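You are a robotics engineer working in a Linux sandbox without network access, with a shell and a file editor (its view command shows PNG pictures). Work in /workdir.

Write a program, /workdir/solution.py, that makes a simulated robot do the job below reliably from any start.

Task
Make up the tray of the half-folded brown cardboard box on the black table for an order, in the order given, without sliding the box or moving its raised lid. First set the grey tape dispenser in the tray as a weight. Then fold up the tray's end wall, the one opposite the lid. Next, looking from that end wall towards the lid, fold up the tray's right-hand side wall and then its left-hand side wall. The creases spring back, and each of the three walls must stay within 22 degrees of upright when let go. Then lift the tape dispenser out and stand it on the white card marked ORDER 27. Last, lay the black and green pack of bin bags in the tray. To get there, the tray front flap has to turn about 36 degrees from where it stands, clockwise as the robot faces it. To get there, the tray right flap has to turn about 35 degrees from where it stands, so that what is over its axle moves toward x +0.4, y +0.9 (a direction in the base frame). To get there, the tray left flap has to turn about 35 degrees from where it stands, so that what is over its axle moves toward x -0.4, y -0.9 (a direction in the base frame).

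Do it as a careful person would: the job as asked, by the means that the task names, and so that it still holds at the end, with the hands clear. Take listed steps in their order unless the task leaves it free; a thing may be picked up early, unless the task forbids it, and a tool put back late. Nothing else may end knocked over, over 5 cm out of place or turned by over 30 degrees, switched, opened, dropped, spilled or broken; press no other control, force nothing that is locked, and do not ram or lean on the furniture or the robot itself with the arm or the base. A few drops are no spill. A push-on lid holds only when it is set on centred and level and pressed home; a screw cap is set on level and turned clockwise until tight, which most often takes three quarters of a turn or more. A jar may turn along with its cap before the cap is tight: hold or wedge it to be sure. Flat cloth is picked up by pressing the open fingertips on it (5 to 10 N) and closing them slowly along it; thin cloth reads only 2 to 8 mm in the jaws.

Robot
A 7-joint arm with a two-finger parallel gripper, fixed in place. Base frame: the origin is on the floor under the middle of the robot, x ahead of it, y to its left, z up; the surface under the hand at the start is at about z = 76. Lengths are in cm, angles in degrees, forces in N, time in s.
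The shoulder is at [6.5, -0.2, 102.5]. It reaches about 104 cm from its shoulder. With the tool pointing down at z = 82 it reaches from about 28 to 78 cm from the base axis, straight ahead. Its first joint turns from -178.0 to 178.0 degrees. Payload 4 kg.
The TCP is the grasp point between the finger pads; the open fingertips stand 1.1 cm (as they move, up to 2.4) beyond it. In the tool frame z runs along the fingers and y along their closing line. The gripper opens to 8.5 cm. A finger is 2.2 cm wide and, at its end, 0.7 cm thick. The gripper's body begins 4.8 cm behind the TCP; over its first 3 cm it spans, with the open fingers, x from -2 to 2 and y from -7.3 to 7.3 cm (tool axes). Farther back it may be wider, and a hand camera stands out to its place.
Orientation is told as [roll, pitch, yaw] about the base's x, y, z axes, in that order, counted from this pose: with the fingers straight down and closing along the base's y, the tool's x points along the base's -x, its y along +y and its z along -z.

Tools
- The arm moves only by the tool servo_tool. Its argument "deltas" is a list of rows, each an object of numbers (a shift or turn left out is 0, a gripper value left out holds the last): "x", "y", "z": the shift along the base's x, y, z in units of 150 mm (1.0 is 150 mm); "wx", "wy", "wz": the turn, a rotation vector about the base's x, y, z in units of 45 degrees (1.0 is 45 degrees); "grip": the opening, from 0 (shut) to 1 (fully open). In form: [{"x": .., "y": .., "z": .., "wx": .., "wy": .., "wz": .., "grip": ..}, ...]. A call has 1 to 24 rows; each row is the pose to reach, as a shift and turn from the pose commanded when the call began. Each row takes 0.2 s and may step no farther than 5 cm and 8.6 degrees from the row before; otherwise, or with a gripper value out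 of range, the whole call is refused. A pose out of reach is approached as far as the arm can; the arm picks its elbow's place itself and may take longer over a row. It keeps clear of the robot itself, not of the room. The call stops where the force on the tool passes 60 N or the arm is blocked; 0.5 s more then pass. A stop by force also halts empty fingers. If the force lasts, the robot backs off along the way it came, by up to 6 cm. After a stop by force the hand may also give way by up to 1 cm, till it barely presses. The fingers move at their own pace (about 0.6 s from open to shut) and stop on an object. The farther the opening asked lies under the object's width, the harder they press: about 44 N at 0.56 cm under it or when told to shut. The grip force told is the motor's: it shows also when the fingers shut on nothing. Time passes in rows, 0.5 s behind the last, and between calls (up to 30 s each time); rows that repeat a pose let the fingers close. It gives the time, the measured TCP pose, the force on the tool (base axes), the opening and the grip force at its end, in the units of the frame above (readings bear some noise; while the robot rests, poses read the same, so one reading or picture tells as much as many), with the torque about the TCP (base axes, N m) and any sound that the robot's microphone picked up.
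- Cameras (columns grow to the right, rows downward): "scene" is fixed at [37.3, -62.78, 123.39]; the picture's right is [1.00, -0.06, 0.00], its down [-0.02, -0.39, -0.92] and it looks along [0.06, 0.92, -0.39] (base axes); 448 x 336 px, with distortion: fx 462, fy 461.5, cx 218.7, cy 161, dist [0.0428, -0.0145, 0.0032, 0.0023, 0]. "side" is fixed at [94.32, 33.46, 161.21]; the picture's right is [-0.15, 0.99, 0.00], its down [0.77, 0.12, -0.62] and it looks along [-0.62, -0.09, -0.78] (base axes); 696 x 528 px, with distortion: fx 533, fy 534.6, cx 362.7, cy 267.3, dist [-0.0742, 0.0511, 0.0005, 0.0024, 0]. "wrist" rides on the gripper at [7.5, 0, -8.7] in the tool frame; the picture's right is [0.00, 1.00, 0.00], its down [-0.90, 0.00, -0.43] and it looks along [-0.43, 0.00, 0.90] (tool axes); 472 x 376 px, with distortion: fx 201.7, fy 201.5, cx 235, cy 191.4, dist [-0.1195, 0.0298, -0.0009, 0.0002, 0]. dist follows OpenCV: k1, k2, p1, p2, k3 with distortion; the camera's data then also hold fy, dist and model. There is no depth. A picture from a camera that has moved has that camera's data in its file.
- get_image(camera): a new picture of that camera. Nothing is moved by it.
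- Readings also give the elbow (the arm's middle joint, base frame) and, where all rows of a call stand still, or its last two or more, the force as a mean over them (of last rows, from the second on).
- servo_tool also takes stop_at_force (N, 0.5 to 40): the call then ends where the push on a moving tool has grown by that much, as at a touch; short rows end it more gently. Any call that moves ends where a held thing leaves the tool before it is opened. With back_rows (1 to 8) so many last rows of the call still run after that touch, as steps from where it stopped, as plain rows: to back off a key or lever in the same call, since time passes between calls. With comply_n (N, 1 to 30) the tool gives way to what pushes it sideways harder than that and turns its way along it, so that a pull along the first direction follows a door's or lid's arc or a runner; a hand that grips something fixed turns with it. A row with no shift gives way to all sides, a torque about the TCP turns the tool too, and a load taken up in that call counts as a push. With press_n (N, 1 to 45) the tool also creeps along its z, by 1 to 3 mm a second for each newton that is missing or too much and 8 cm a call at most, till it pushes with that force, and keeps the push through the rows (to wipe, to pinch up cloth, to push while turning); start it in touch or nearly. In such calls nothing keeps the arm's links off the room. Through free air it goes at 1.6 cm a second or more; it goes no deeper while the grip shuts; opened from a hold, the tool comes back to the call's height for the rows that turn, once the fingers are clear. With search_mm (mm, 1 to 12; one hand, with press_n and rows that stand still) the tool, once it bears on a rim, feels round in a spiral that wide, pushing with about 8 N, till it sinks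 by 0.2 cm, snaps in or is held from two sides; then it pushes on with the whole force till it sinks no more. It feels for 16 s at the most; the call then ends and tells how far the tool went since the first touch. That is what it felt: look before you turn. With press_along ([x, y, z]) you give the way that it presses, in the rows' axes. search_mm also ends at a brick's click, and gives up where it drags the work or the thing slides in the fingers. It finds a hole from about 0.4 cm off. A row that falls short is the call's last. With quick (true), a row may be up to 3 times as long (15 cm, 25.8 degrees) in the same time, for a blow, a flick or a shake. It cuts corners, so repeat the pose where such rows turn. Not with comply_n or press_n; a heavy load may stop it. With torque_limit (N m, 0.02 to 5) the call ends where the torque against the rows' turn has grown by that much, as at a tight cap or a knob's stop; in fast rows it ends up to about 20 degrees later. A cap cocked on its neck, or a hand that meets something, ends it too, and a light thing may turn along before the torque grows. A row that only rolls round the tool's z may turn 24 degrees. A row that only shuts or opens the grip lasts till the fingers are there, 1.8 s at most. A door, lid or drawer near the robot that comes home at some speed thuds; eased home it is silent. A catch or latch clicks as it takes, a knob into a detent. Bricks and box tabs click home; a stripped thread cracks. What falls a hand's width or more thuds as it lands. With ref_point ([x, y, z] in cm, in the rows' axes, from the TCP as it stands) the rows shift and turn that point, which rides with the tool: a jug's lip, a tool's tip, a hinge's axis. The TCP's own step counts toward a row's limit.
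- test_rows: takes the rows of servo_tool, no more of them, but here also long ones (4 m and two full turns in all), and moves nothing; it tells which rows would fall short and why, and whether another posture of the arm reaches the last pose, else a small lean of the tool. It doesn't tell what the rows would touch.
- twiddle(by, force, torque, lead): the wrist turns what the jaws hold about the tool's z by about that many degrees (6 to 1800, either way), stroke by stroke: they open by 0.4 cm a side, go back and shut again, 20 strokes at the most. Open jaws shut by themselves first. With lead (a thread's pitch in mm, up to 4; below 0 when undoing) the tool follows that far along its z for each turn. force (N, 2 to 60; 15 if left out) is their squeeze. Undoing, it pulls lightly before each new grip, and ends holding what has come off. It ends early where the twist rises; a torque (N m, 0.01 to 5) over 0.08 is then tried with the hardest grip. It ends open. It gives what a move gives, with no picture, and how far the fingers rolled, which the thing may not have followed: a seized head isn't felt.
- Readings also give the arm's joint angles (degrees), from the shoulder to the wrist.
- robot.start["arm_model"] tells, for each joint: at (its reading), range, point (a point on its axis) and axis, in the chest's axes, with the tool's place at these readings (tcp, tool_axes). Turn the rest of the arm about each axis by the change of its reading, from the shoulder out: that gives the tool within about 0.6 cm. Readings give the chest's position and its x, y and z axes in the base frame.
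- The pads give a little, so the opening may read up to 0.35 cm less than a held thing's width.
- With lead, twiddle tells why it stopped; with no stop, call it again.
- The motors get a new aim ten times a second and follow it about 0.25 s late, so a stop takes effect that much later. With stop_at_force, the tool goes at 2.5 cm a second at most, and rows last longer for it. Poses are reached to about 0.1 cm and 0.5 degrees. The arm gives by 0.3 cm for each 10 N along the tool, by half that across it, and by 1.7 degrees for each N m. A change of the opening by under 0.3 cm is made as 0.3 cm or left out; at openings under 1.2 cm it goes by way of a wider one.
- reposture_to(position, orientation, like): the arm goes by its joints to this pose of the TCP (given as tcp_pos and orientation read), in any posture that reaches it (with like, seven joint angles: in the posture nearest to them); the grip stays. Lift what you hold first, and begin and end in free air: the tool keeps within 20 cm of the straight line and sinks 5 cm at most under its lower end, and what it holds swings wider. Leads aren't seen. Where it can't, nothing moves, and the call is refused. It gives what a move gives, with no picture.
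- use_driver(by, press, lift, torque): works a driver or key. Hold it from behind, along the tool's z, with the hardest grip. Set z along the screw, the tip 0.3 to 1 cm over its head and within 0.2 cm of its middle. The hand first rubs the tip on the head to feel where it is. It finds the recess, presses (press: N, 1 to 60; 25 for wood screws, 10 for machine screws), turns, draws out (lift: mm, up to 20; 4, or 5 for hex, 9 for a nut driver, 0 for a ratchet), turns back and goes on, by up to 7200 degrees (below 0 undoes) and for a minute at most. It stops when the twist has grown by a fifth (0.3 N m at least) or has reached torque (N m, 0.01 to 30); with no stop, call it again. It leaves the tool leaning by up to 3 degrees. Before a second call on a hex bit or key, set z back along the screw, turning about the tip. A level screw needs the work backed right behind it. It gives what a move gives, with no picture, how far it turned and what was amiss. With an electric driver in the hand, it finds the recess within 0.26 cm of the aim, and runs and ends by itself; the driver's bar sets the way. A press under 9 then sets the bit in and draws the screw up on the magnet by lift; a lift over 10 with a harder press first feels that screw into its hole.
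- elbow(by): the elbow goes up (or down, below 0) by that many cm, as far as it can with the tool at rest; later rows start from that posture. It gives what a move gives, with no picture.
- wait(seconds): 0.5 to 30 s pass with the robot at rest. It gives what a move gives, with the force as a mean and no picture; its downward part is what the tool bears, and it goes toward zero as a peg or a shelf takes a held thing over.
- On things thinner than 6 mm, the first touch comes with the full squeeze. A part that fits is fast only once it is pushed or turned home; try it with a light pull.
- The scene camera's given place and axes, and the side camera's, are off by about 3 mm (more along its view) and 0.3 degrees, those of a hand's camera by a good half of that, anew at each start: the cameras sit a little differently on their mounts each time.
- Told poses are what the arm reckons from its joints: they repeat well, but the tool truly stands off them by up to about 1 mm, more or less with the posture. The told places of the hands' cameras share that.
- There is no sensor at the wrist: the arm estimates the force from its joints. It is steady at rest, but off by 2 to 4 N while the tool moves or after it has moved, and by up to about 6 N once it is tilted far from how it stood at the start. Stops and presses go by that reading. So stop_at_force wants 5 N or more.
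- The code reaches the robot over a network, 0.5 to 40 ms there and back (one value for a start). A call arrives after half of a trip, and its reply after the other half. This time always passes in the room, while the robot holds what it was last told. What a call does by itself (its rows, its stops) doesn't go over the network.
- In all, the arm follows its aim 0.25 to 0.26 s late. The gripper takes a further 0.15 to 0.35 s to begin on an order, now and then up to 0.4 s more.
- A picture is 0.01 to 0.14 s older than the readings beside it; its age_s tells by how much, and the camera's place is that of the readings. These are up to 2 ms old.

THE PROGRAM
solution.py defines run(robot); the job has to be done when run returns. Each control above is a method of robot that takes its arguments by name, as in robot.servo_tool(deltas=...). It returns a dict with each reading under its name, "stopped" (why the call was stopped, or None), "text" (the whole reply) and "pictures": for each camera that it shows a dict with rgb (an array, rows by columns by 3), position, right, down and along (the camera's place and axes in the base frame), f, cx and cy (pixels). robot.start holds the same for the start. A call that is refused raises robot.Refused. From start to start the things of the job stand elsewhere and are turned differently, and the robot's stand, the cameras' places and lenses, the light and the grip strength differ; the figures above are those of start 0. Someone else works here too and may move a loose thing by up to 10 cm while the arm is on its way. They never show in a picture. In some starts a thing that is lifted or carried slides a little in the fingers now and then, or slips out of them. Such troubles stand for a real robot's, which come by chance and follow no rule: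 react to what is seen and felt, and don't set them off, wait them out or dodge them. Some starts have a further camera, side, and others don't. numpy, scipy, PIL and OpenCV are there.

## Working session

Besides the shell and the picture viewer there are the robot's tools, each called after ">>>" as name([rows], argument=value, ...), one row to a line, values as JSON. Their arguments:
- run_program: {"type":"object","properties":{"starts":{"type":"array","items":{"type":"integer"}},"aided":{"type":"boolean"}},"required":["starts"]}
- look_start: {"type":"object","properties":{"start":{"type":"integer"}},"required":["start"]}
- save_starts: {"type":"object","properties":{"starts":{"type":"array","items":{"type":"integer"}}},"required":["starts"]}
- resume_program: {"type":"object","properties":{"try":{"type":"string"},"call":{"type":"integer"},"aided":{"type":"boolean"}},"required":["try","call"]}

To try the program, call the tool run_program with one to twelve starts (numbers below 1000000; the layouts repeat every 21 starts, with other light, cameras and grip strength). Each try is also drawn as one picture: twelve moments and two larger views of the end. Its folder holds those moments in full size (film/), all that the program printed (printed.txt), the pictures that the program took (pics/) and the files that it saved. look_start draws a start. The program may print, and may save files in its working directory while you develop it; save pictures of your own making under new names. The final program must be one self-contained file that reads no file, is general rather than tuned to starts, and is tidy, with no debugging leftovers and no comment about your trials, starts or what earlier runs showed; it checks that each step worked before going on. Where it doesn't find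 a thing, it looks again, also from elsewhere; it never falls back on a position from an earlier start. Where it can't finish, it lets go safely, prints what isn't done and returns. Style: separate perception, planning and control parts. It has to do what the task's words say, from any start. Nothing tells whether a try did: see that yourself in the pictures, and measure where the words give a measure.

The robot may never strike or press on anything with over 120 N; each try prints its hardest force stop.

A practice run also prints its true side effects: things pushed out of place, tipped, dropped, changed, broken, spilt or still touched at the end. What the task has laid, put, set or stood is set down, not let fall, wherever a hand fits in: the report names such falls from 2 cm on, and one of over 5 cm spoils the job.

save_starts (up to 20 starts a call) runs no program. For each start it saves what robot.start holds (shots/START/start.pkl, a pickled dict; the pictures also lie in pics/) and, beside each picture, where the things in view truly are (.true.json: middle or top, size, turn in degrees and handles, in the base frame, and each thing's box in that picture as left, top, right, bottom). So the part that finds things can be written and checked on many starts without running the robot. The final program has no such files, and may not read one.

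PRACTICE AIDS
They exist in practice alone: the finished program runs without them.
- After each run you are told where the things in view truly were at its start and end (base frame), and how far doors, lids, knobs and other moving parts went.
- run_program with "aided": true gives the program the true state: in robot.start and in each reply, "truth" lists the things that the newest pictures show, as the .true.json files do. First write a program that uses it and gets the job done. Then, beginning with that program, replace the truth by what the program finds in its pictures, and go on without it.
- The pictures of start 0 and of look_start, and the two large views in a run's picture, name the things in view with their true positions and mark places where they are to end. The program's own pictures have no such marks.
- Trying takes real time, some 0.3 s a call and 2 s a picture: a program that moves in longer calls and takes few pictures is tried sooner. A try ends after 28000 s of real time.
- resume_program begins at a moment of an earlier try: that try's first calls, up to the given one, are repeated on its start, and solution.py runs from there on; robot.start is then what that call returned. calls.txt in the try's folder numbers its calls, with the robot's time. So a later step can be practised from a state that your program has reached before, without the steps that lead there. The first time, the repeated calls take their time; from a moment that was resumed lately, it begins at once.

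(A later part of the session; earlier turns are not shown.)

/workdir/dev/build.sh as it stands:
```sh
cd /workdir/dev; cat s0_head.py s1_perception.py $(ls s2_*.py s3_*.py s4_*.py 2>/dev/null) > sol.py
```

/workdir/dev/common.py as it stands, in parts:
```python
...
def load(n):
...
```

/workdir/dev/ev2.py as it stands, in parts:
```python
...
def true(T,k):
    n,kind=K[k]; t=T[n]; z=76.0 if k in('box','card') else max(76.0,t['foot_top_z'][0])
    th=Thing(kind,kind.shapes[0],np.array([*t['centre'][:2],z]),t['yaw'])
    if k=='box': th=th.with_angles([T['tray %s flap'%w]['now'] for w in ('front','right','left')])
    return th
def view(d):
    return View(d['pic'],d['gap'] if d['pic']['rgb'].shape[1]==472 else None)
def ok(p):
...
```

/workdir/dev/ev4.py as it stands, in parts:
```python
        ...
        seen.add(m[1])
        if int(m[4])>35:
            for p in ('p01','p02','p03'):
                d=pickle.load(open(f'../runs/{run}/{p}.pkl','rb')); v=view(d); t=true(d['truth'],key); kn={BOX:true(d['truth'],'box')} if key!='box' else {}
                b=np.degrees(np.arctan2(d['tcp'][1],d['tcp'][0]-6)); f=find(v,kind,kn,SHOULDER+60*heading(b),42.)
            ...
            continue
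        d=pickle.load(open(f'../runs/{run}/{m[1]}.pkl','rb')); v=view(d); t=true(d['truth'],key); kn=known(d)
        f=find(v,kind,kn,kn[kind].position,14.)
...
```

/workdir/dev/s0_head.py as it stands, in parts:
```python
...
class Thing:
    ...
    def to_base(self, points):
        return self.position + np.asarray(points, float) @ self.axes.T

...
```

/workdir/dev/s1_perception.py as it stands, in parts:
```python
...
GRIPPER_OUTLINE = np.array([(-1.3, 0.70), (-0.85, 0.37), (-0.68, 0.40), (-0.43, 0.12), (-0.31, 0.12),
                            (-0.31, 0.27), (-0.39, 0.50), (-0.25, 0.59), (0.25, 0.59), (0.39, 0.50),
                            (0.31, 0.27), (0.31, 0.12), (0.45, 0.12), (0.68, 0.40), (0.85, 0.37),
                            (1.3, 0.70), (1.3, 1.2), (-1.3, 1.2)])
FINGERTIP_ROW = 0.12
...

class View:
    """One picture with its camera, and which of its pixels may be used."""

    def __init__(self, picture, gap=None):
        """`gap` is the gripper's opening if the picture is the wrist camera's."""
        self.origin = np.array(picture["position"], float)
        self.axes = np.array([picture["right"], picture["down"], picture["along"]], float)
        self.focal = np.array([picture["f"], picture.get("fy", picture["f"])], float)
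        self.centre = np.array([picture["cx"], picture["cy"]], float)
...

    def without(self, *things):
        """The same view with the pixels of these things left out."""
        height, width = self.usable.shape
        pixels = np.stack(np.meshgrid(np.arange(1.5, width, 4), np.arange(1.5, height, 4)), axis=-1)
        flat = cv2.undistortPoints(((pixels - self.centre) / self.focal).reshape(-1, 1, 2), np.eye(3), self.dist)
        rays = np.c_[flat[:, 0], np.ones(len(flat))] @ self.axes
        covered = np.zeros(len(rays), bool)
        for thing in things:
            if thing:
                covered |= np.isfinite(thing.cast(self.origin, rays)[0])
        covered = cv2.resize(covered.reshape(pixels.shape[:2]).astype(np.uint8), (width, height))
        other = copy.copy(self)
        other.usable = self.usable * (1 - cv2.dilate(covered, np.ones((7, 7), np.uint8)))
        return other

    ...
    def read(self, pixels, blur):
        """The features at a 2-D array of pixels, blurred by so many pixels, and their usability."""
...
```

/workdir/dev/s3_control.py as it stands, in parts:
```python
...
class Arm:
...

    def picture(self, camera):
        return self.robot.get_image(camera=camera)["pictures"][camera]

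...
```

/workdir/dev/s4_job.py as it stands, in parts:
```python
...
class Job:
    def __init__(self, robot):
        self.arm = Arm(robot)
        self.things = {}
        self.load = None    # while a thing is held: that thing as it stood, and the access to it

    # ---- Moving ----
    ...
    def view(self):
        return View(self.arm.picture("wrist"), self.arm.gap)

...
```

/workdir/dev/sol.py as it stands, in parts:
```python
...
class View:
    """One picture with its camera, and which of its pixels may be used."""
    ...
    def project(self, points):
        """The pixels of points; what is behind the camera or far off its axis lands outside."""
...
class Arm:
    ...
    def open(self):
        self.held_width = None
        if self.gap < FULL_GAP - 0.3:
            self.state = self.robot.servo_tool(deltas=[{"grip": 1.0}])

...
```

View /workdir/view/a.png

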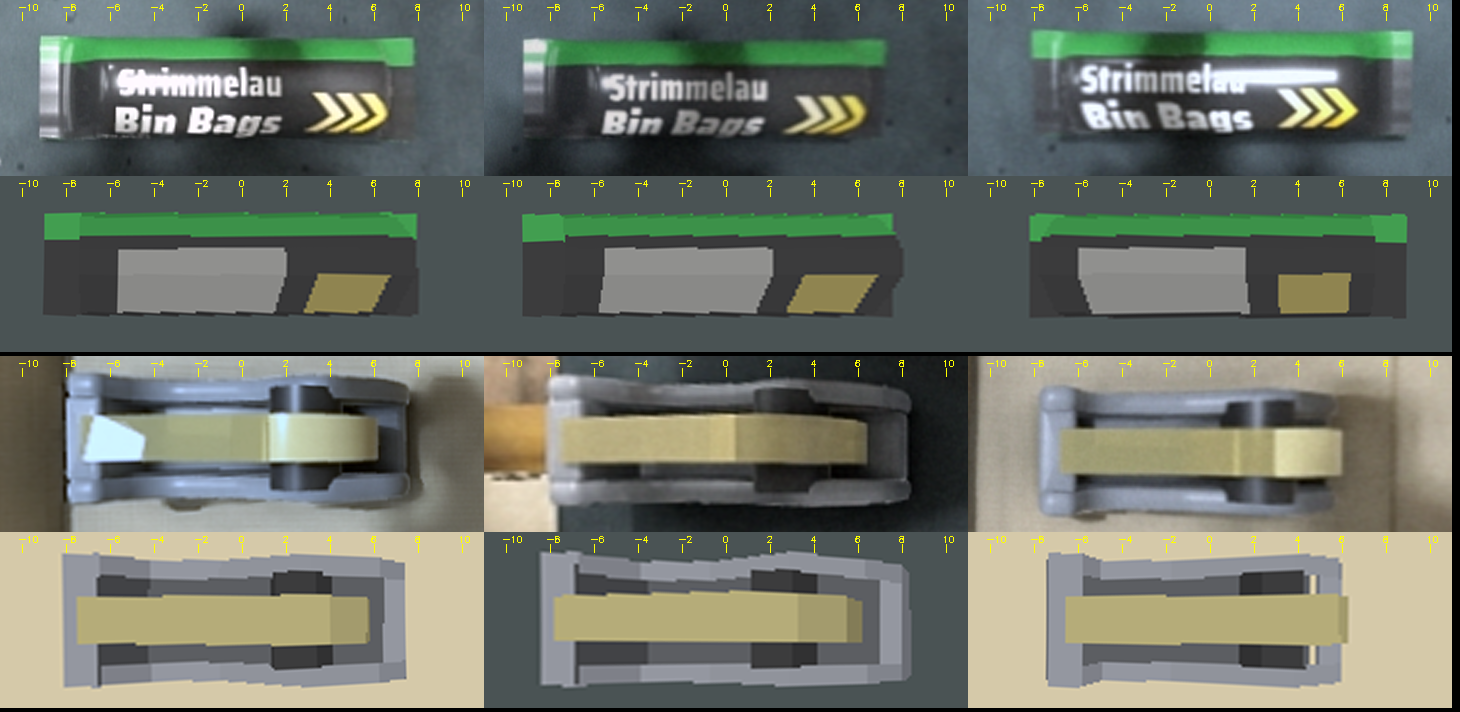

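```bash
cd /workdir/dev; cat sheet.py; python sheet.py ../runs 012_start1/p20 012_start1/p21 012_start1/p22 012_start13/p23 012_start13/p22 012_start1/p25; grep -v "  mv" ../runs/012_start13/log.txt | sed -n 18,60p | cut -c1-140
```

```text
import sys,pickle,cv2,numpy as np
def sheet(ims,out,cols=3,scale=1.3):
    h,w=ims[0].shape[:2]; ims=[cv2.resize(i,(int(w*scale),int(h*scale)),interpolation=cv2.INTER_CUBIC) for i in ims]
    while len(ims)%cols: ims.append(np.zeros_like(ims[0]))
    cv2.imwrite(out,np.vstack([np.hstack(ims[i:i+cols]) for i in range(0,len(ims),cols)]))
if __name__=='__main__':
    run=sys.argv[1]; ims=[]
    for t in sys.argv[2:]:
        if t.endswith('.png'): im=cv2.imread(f'{run}/{t}')
        else: im=pickle.load(open(f'{run}/{t}.pkl','rb'))['pic']['rgb'][...,::-1].copy()
        cv2.putText(im,t[-16:],(5,15),0,0.5,(0,255,255),1); ims.append(im)
    sheet(ims,'/workdir/view/a.png',3,500/ims[0].shape[1])
[ 77.0 #26] p08 box 0.66 err 0.2 0.2 -0 h 12 1.8s
[ 83.3 #27] stop stopped in row 20: the force on the tool changed by as much as was ask [47.89, 19.7, 79.18] F [-0.3, 0.0, -5.6]
[ 84.3 #28] stop stopped in row 2: the force on the tool changed by as much as was aske [47.87, 19.69, 79.19] F [0.1, -0.2, -7.3]
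[ 94.3 #34] p09 tape disp 0.74 err -0.1 -0.2 1 h 21 0.9s
[ 94.3 #34] p09 box 0.61 err -0.2 -0.3 -0 h 21 1.2s
[117.5 #44] p10 box 0.57 err -0.3 -0.3 -0 h 21 1.1s
[117.5 #44] WALL 0 81.0 (81.0, 55.0, 55.0) [79.1, 54.9, 54.9]
[137.0 #54] p11 box 0.58 err -0.4 -0.3 -0 h 22 1.0s
[137.0 #54] WALL 1 86.5 (78.0, 86.5, 55.0) [75.1, 85.9, 54.9]
[156.3 #64] p12 box 0.59 err -0.3 -0.5 -0 h 22 0.8s
[156.3 #64] WALL 2 88.0 (75.5, 86.5, 88.0) [74.3, 85.8, 90.6]
[162.1 #67] p13 order car 0.43 err -3.7 -94.4 76 h 21 0.2s
[172.7 #73] p16 order car 0.76 err -0.5 -92.6 0 h 38 0.4s
[172.7 #73] p16 order car 0.69 err 31.4 -71.0 16 h 38 0.4s
[172.7 #73] p16 order car 0.63 err 0.0 0.4 0 h 38 0.5s
[181.0 #76] p17 order car 0.40 err -3.8 -94.4 72 h 21 0.2s
[195.4 #85] p21 order car 0.61 err 0.1 -92.9 3 h 38 0.5s
[195.4 #85] p21 order car 0.72 err 0.8 0.1 2 h 38 0.4s
[195.4 #85] p21 order car 0.64 err 43.9 -54.2 -90 h 38 0.4s
[195.4 #85] p21 order car 0.67 err -0.0 0.3 0 h 38 0.5s
[199.3 #87] p22 order car 0.57 err -0.1 0.3 0 h 26 0.3s
[203.8 #89] p23 tape disp 0.44 err 0.4 0.3 -1 h 17 0.9s
[209.1 #92] p24 order car 0.50 err 0.4 -0.0 0 h 26 0.3s
[216.7 #98] p27 order car 0.65 err 0.0 0.4 0 h 38 0.5s
[216.7 #98] p27 order car 0.71 err 31.5 -71.0 16 h 38 0.4s
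[216.7 #98] p27 order car 0.77 err -0.6 -92.5 0 h 38 0.5s
[223.3 #100] p28 order car 0.42 err -3.8 -94.5 74 h 21 0.2s
[237.7 #109] p32 order car 0.60 err 32.4 -71.0 17 h 38 0.5s
[237.7 #109] p32 order car 0.69 err 0.7 0.2 1 h 38 0.4s
[237.7 #109] p32 order car 0.68 err 0.3 0.4 0 h 38 0.4s
[237.7 #109] p32 order car 0.66 err -0.0 0.3 0 h 38 0.4s
[241.5 #111] p33 order car 0.63 err -0.0 0.3 0 h 26 0.3s
[243.9 #113] p34 tape disp 0.68 err -0.2 0.0 0 h 26 0.9s
[249.1 #115] p35 tape disp 0.43 err 0.4 0.3 -1 h 17 1.1s
[255.3 #118] p36 order car 0.51 err 0.3 -0.1 0 h 26 0.2s
[263.1 #124] p39 order car 0.66 err 0.1 0.3 0 h 38 0.5s
[263.1 #124] p39 order car 0.69 err 31.4 -71.3 12 h 38 0.5s
[263.1 #124] p39 order car 0.76 err -0.6 -92.6 0 h 38 0.6s
[269.7 #126] p40 order car 0.41 err -3.8 -94.5 74 h 21 0.2s
[283.0 #135] p44 order car 0.61 err 32.3 -71.0 18 h 38 0.7s
[283.0 #135] p44 order car 0.67 err 0.7 0.4 -4 h 38 0.5s
[283.0 #135] p44 order car 0.68 err 0.4 0.5 0 h 38 0.5s
[283.0 #135] p44 order car 0.66 err -0.0 0.3 0 h 38 0.6s
```

View /workdir/view/a.png

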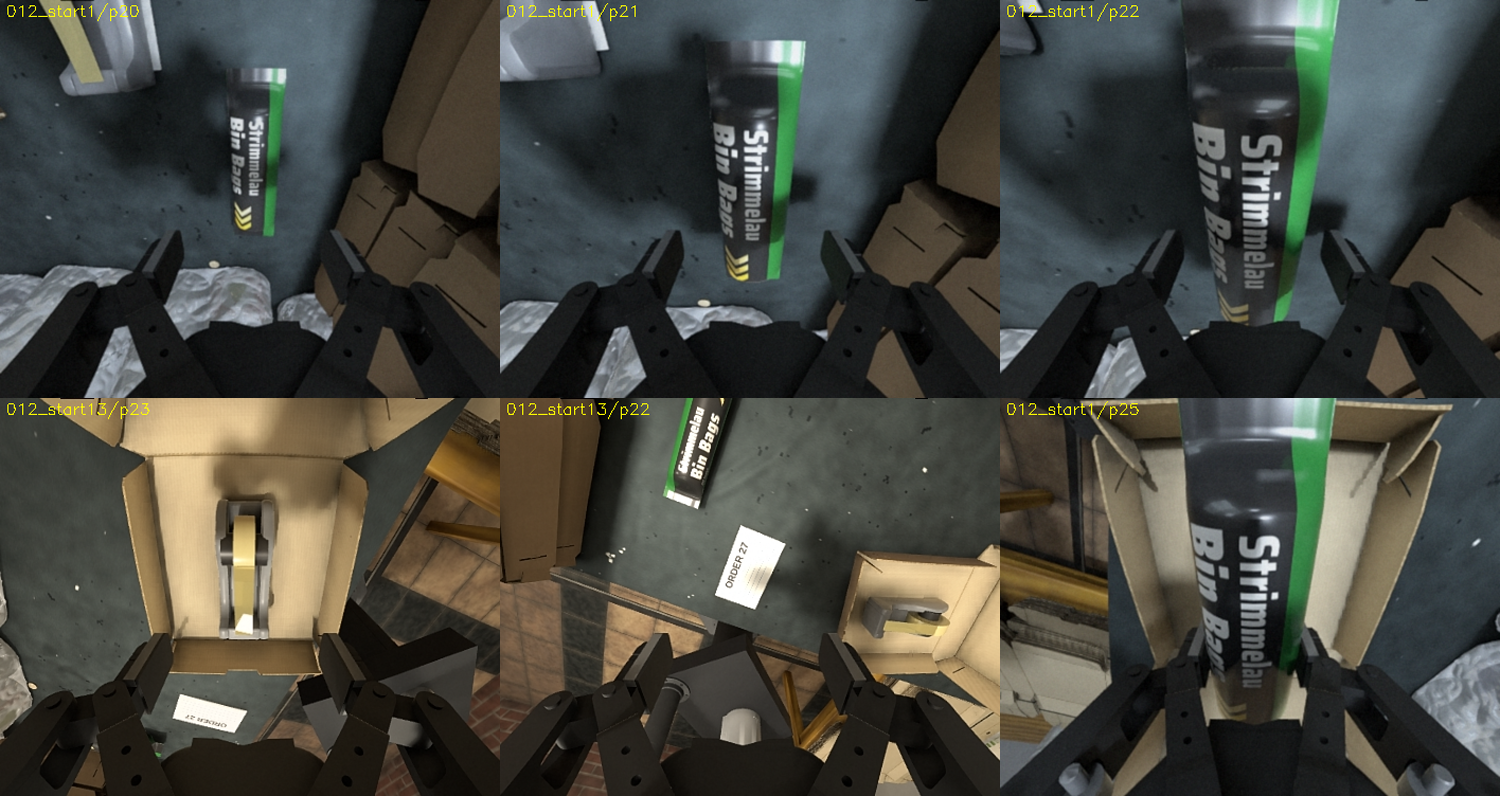

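```bash
cd /workdir/dev; cat > g.py <<'EOF'
from ev2 import *
for run in sys.argv[1:]:
    out=[]
    for f in sorted(glob.glob(f'../runs/{run}/p??.pkl'))[:24:2]:
        d=pickle.load(open(f,'rb')); rgb=d['pic']['rgb'].astype(np.float32)
        b=rgb[-24:-4].reshape(-1,3)+2; b=b[b.sum(1)<=np.percentile(b.sum(1),75)].mean(0)
        v=View(d['pic']); box=true(d['truth'],'box'); card=true(d['truth'],'card')
        def at(p):
            px=v.project(np.array(p)[None]); x,y=px[0].round().astype(int)
            return rgb[y-2:y+3,x-2:x+3].reshape(-1,3).mean(0).round().astype(int).tolist() if 5<x<466 and 5<y<215 else '-'
        print(run,f[-7:-4],'black',b.round(1),'gain',(b.mean()/b).round(2),'tray',at(box.to_base([3,6.5,.2])),'card',at(card.to_base([4,2.6,.2])),'table',at(card.to_base([0,8,0])))
EOF
python g.py 012_start13 012_start1 012_start0
```

```text
012_start13 p01 black [34.  31.1 26. ] gain [0.89 0.98 1.17] tray [254, 232, 178] card [232, 229, 223] table [123, 130, 119]
012_start13 p03 black [26.  24.3 20.3] gain [0.91 0.97 1.16] tray [244, 216, 164] card - table -
012_start13 p05 black [31.4 29.5 25.1] gain [0.91 0.97 1.14] tray [96, 75, 51] card - table -
012_start13 p07 black [34.8 31.6 25.6] gain [0.88 0.97 1.2 ] tray - card - table -
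012_start13 p09 black [34.1 31.3 26. ] gain [0.89 0.97 1.17] tray [243, 213, 161] card - table -
012_start13 p11 black [31.  28.5 23.7] gain [0.89 0.97 1.17] tray [227, 200, 150] card - table -
012_start13 p13 black [24.8 22.4 17.8] gain [0.87 0.97 1.22] tray - card - table -
012_start13 p15 black [28.3 26.2 22. ] gain [0.9  0.97 1.16] tray [225, 197, 148] card - table -
012_start13 p17 black [22.7 20.4 16.1] gain [0.87 0.97 1.23] tray - card - table -
012_start13 p19 black [27.2 25.3 21.3] gain [0.91 0.97 1.16] tray [222, 194, 146] card - table -
012_start13 p21 black [30.3 27.3 22.5] gain [0.88 0.98 1.19] tray [214, 186, 141] card [225, 219, 208] table [105, 110, 101]
012_start13 p23 black [27.1 23.  16.4] gain [0.82 0.97 1.35] tray [226, 197, 149] card - table -
012_start1 p01 black [20.8 22.  22.7] gain [1.05 0.99 0.96] tray [200, 195, 172] card - table -
012_start1 p03 black [29.6 30.8 31.7] gain [1.04 1.   0.97] tray [227, 219, 193] card [215, 222, 227] table [95, 113, 124]
012_start1 p05 black [20.  20.7 21.2] gain [1.03 1.   0.97] tray - card - table -
012_start1 p07 black [33.5 34.3 34.5] gain [1.02 0.99 0.99] tray - card - table -
012_start1 p09 black [28.2 29.  28.9] gain [1.02 0.99 0.99] tray [196, 189, 166] card - table -
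012_start1 p11 black [29.1 30.  30.1] gain [1.02 0.99 0.99] tray [205, 199, 175] card - table -
012_start1 p13 black [27.  28.6 29.6] gain [1.05 0.99 0.96] tray - card [195, 201, 206] table [83, 100, 110]
012_start1 p15 black [27.  27.4 26.7] gain [1.   0.99 1.01] tray [183, 176, 156] card - table -
012_start1 p17 black [20.4 21.1 21.1] gain [1.02 0.99 0.99] tray - card [76, 82, 88] table [71, 85, 93]
012_start1 p19 black [28.5 29.3 29.3] gain [1.02 0.99 0.99] tray [216, 209, 185] card - table -
012_start1 p21 black [20.5 21.6 21.8] gain [1.04 0.99 0.98] tray - card - table -
012_start1 p23 black [31.7 33.  33.3] gain [1.03 0.99 0.98] tray [208, 201, 177] card - table -
012_start0 p01 black [35.9 36.7 35.1] gain [1.   0.98 1.02] tray [253, 249, 215] card [240, 242, 242] table [121, 141, 145]
012_start0 p03 black [24.5 25.3 24.5] gain [1.01 0.98 1.01] tray [240, 233, 200] card - table -
012_start0 p05 black [31.3 32.3 31.4] gain [1.01 0.98 1.01] tray - card - table -
012_start0 p07 black [39.6 39.9 37.4] gain [0.98 0.98 1.04] tray - card - table -
012_start0 p09 black [27.5 27.6 25.7] gain [0.98 0.98 1.05] tray [210, 202, 170] card - table -
012_start0 p11 black [33.4 33.7 31.5] gain [0.98 0.98 1.04] tray [247, 237, 200] card - table -
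012_start0 p13 black [30.4 31.2 29.9] gain [1.   0.98 1.02] tray - card [207, 210, 213] table [99, 117, 120]
012_start0 p15 black [31.2 30.9 27.9] gain [0.96 0.97 1.08] tray [220, 212, 179] card - table -
012_start0 p17 black [30.5 31.7 30.8] gain [1.02 0.98 1.01] tray - card [209, 203, 142] table [105, 124, 127]
012_start0 p19 black [29.3 29.6 27.6] gain [0.98 0.98 1.04] tray [231, 222, 189] card - table -
012_start0 p21 black [34.6 36.1 34.8] gain [1.02 0.97 1.01] tray - card [153, 162, 161] table -
012_start0 p23 black [26.7 27.  25.6] gain [0.99 0.98 1.03] tray [240, 231, 197] card [151, 159, 160] table [88, 103, 106]
```

```bash
cd /workdir/dev; python - <<'EOF'
s=open('s1_perception.py').read()
old=s[s.index('class View:'):s.index('    def without(self')]
new='''def colour_cast(picture):
    """The light's colour, from the gripper's neutral black at the foot of a wrist picture."""
    black = np.asarray(picture["rgb"][-24:-4], np.float32).reshape(-1, 3) + 2.0
    black = black[black.sum(axis=1) <= np.percentile(black.sum(axis=1), 75)].mean(axis=0)
    return np.clip(black / black.mean(), 0.8, 1.25)


class View:
    """One picture of the wrist camera, and which of its pixels may be used."""

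    def __init__(self, picture, cast, gap):
        self.origin = np.array(picture["position"], float)
        self.axes = np.array([picture["right"], picture["down"], picture["along"]], float)
        self.focal = np.array([picture["f"], picture.get("fy", picture["f"])], float)
        self.centre = np.array([picture["cx"], picture["cy"]], float)
        self.dist = np.array(picture.get("dist", np.zeros(5)), float)
        rgb = np.asarray(picture["rgb"], np.float32)
        tinted = np.clip((215 - rgb.min(axis=-1, keepdims=True)) / 40, 0, 1)    # burnt-out whites bear no cast
        self.rgb = (rgb / cast ** tinted).astype(np.float32)
        self._blurred = {}
        self.usable = np.zeros(rgb.shape[:2], np.uint8)
        self.usable[3:-3, 3:-3] = 1
        if gap > 8.0:
            cv2.fillPoly(self.usable, [(GRIPPER_OUTLINE * self.focal + self.centre).round().astype(np.int32)], 0)
        else:
            self.usable[int(FINGERTIP_ROW * self.focal[1] + self.centre[1]):] = 0

'''
s=s.replace(old,new)
open('s1_perception.py','w').write(s)
s=open('s4_job.py').read()
s=s.replace('''        return View(self.arm.picture("wrist"), self.arm.gap)''','''        picture = self.arm.picture()
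        self.casts.append(colour_cast(picture))
        return View(picture, np.median(self.casts, axis=0), self.arm.gap)''')
s=s.replace('''        self.things = {}
''','''        self.things = {}
        self.casts = []
''')
open('s4_job.py','w').write(s)
s=open('s3_control.py').read()
s=s.replace('''    def picture(self, camera):
        return self.robot.get_image(camera=camera)["pictures"][camera]''','''    def picture(self):
        return self.robot.get_image(camera="wrist")["pictures"]["wrist"]''')
open('s3_control.py','w').write(s)
s=open('ev2.py').read()
s=s.replace('''    return View(d['pic'],d['gap'] if d['pic']['rgb'].shape[1]==472 else None)''','''    return View(d['pic'],d.get('cast',colour_cast(d['pic'])),d['gap'])
def load(run,p):
    d=pickle.load(open(f'../runs/{run}/{p}.pkl','rb'))
    d['cast']=np.median([colour_cast(pickle.load(open(f,'rb'))['pic']) for f in sorted(glob.glob(f'../runs/{run}/p0?.pkl'))[:int(p[1:])]],axis=0); return d''')
open('ev2.py','w').write(s)
s=open('ev4.py').read()
s=s.replace("pickle.load(open(f'../runs/{run}/{p}.pkl','rb'))","load(run,p)").replace("pickle.load(open(f'../runs/{run}/{m[1]}.pkl','rb'))","load(run,m[1])")
s=s.replace("if int(m[4])>35:\n","if int(m[4])>35:\n            if m[1]!='p03': continue\n")
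open('ev4.py','w').write(s)
EOF
./build.sh; export OMP_NUM_THREADS=1; (python ev4.py card 012_start{0,1,7,13} > /tmp/a.txt &  python ev4.py dis 012_start13 > /tmp/b.txt; wait); cat /tmp/a.txt /tmp/b.txt;  python sheet.py ../runs 012_start13/p01 012_start13/p02 012_start13/p03 012_start13/p13 012_start7/p01 012_start7/p03
```

```text
012_start0 p01 S 0.82  0.2  0.4   0 | p02 S 0.86  0.3  0.3   0 | p03 S 0.67 30.9 -72.4   3 | p13 h26 0.85 -0.1  0.2   0 | p17 h12 0.47 -15.3  7.6 -89 | p18 h26 0.26  2.6 -6.9 -11
012_start1 p01 S 0.46  1.1 -61.8   1 | p02 S 0.89  0.1 -0.8  -0 | p03 S 0.88  0.2 -0.1   0 | p13 h26 0.86  0.1  0.2   0 | p17 h12 0.39 11.5  2.3 -88 | p18 h26 0.29 -1.8 -4.4  36
012_start7 p01 S 0.86  0.1  0.4   0 | p02 S 0.83  0.3  0.4   0 | p03 S 0.49  1.1 -61.7   3 | p14 h25 0.85 -0.2 -0.1   0 | p18 h12 0.35 13.3  5.6  -6 | p19 h25 0.26 -18.6 -2.0  -7
012_start13 p01 S 0.84  0.2  0.3  -0 | p02 S 0.83  0.4  0.4  -0 | p03 S 0.76 -0.5 -92.5  -3 | p13 h21 0.47 -3.7 -94.4  76 | p17 h21 0.45 -3.8 -94.4  72 | p22 h26 0.85 -0.1  0.3   0 | p24 h26 0.84  0.4 -0.0   0 | p28 h21 0.45 -3.8 -94.5  74 | p33 h26 0.84  0.0  0.4   0 | p36 h26 0.83  0.3 -0.1   0
012_start13 p01 S 0.52 -15.8 79.2 148 | p02 S 0.48 -16.8 12.4   9 | p03 S 0.76  0.2 -0.0   0 | p05 h17 0.64  0.2  0.2 -180 | p06 h9 0.74  0.1  0.2  -0 | p07 h3 0.82 -0.0  0.1  -0 | p09 h21 0.78 -0.1 -0.2  -0 | p23 h17 0.58  0.4  0.3  -1 | p34 h26 0.72 -0.2  0.0   0 | p35 h17 0.58  0.4  0.3   0
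```

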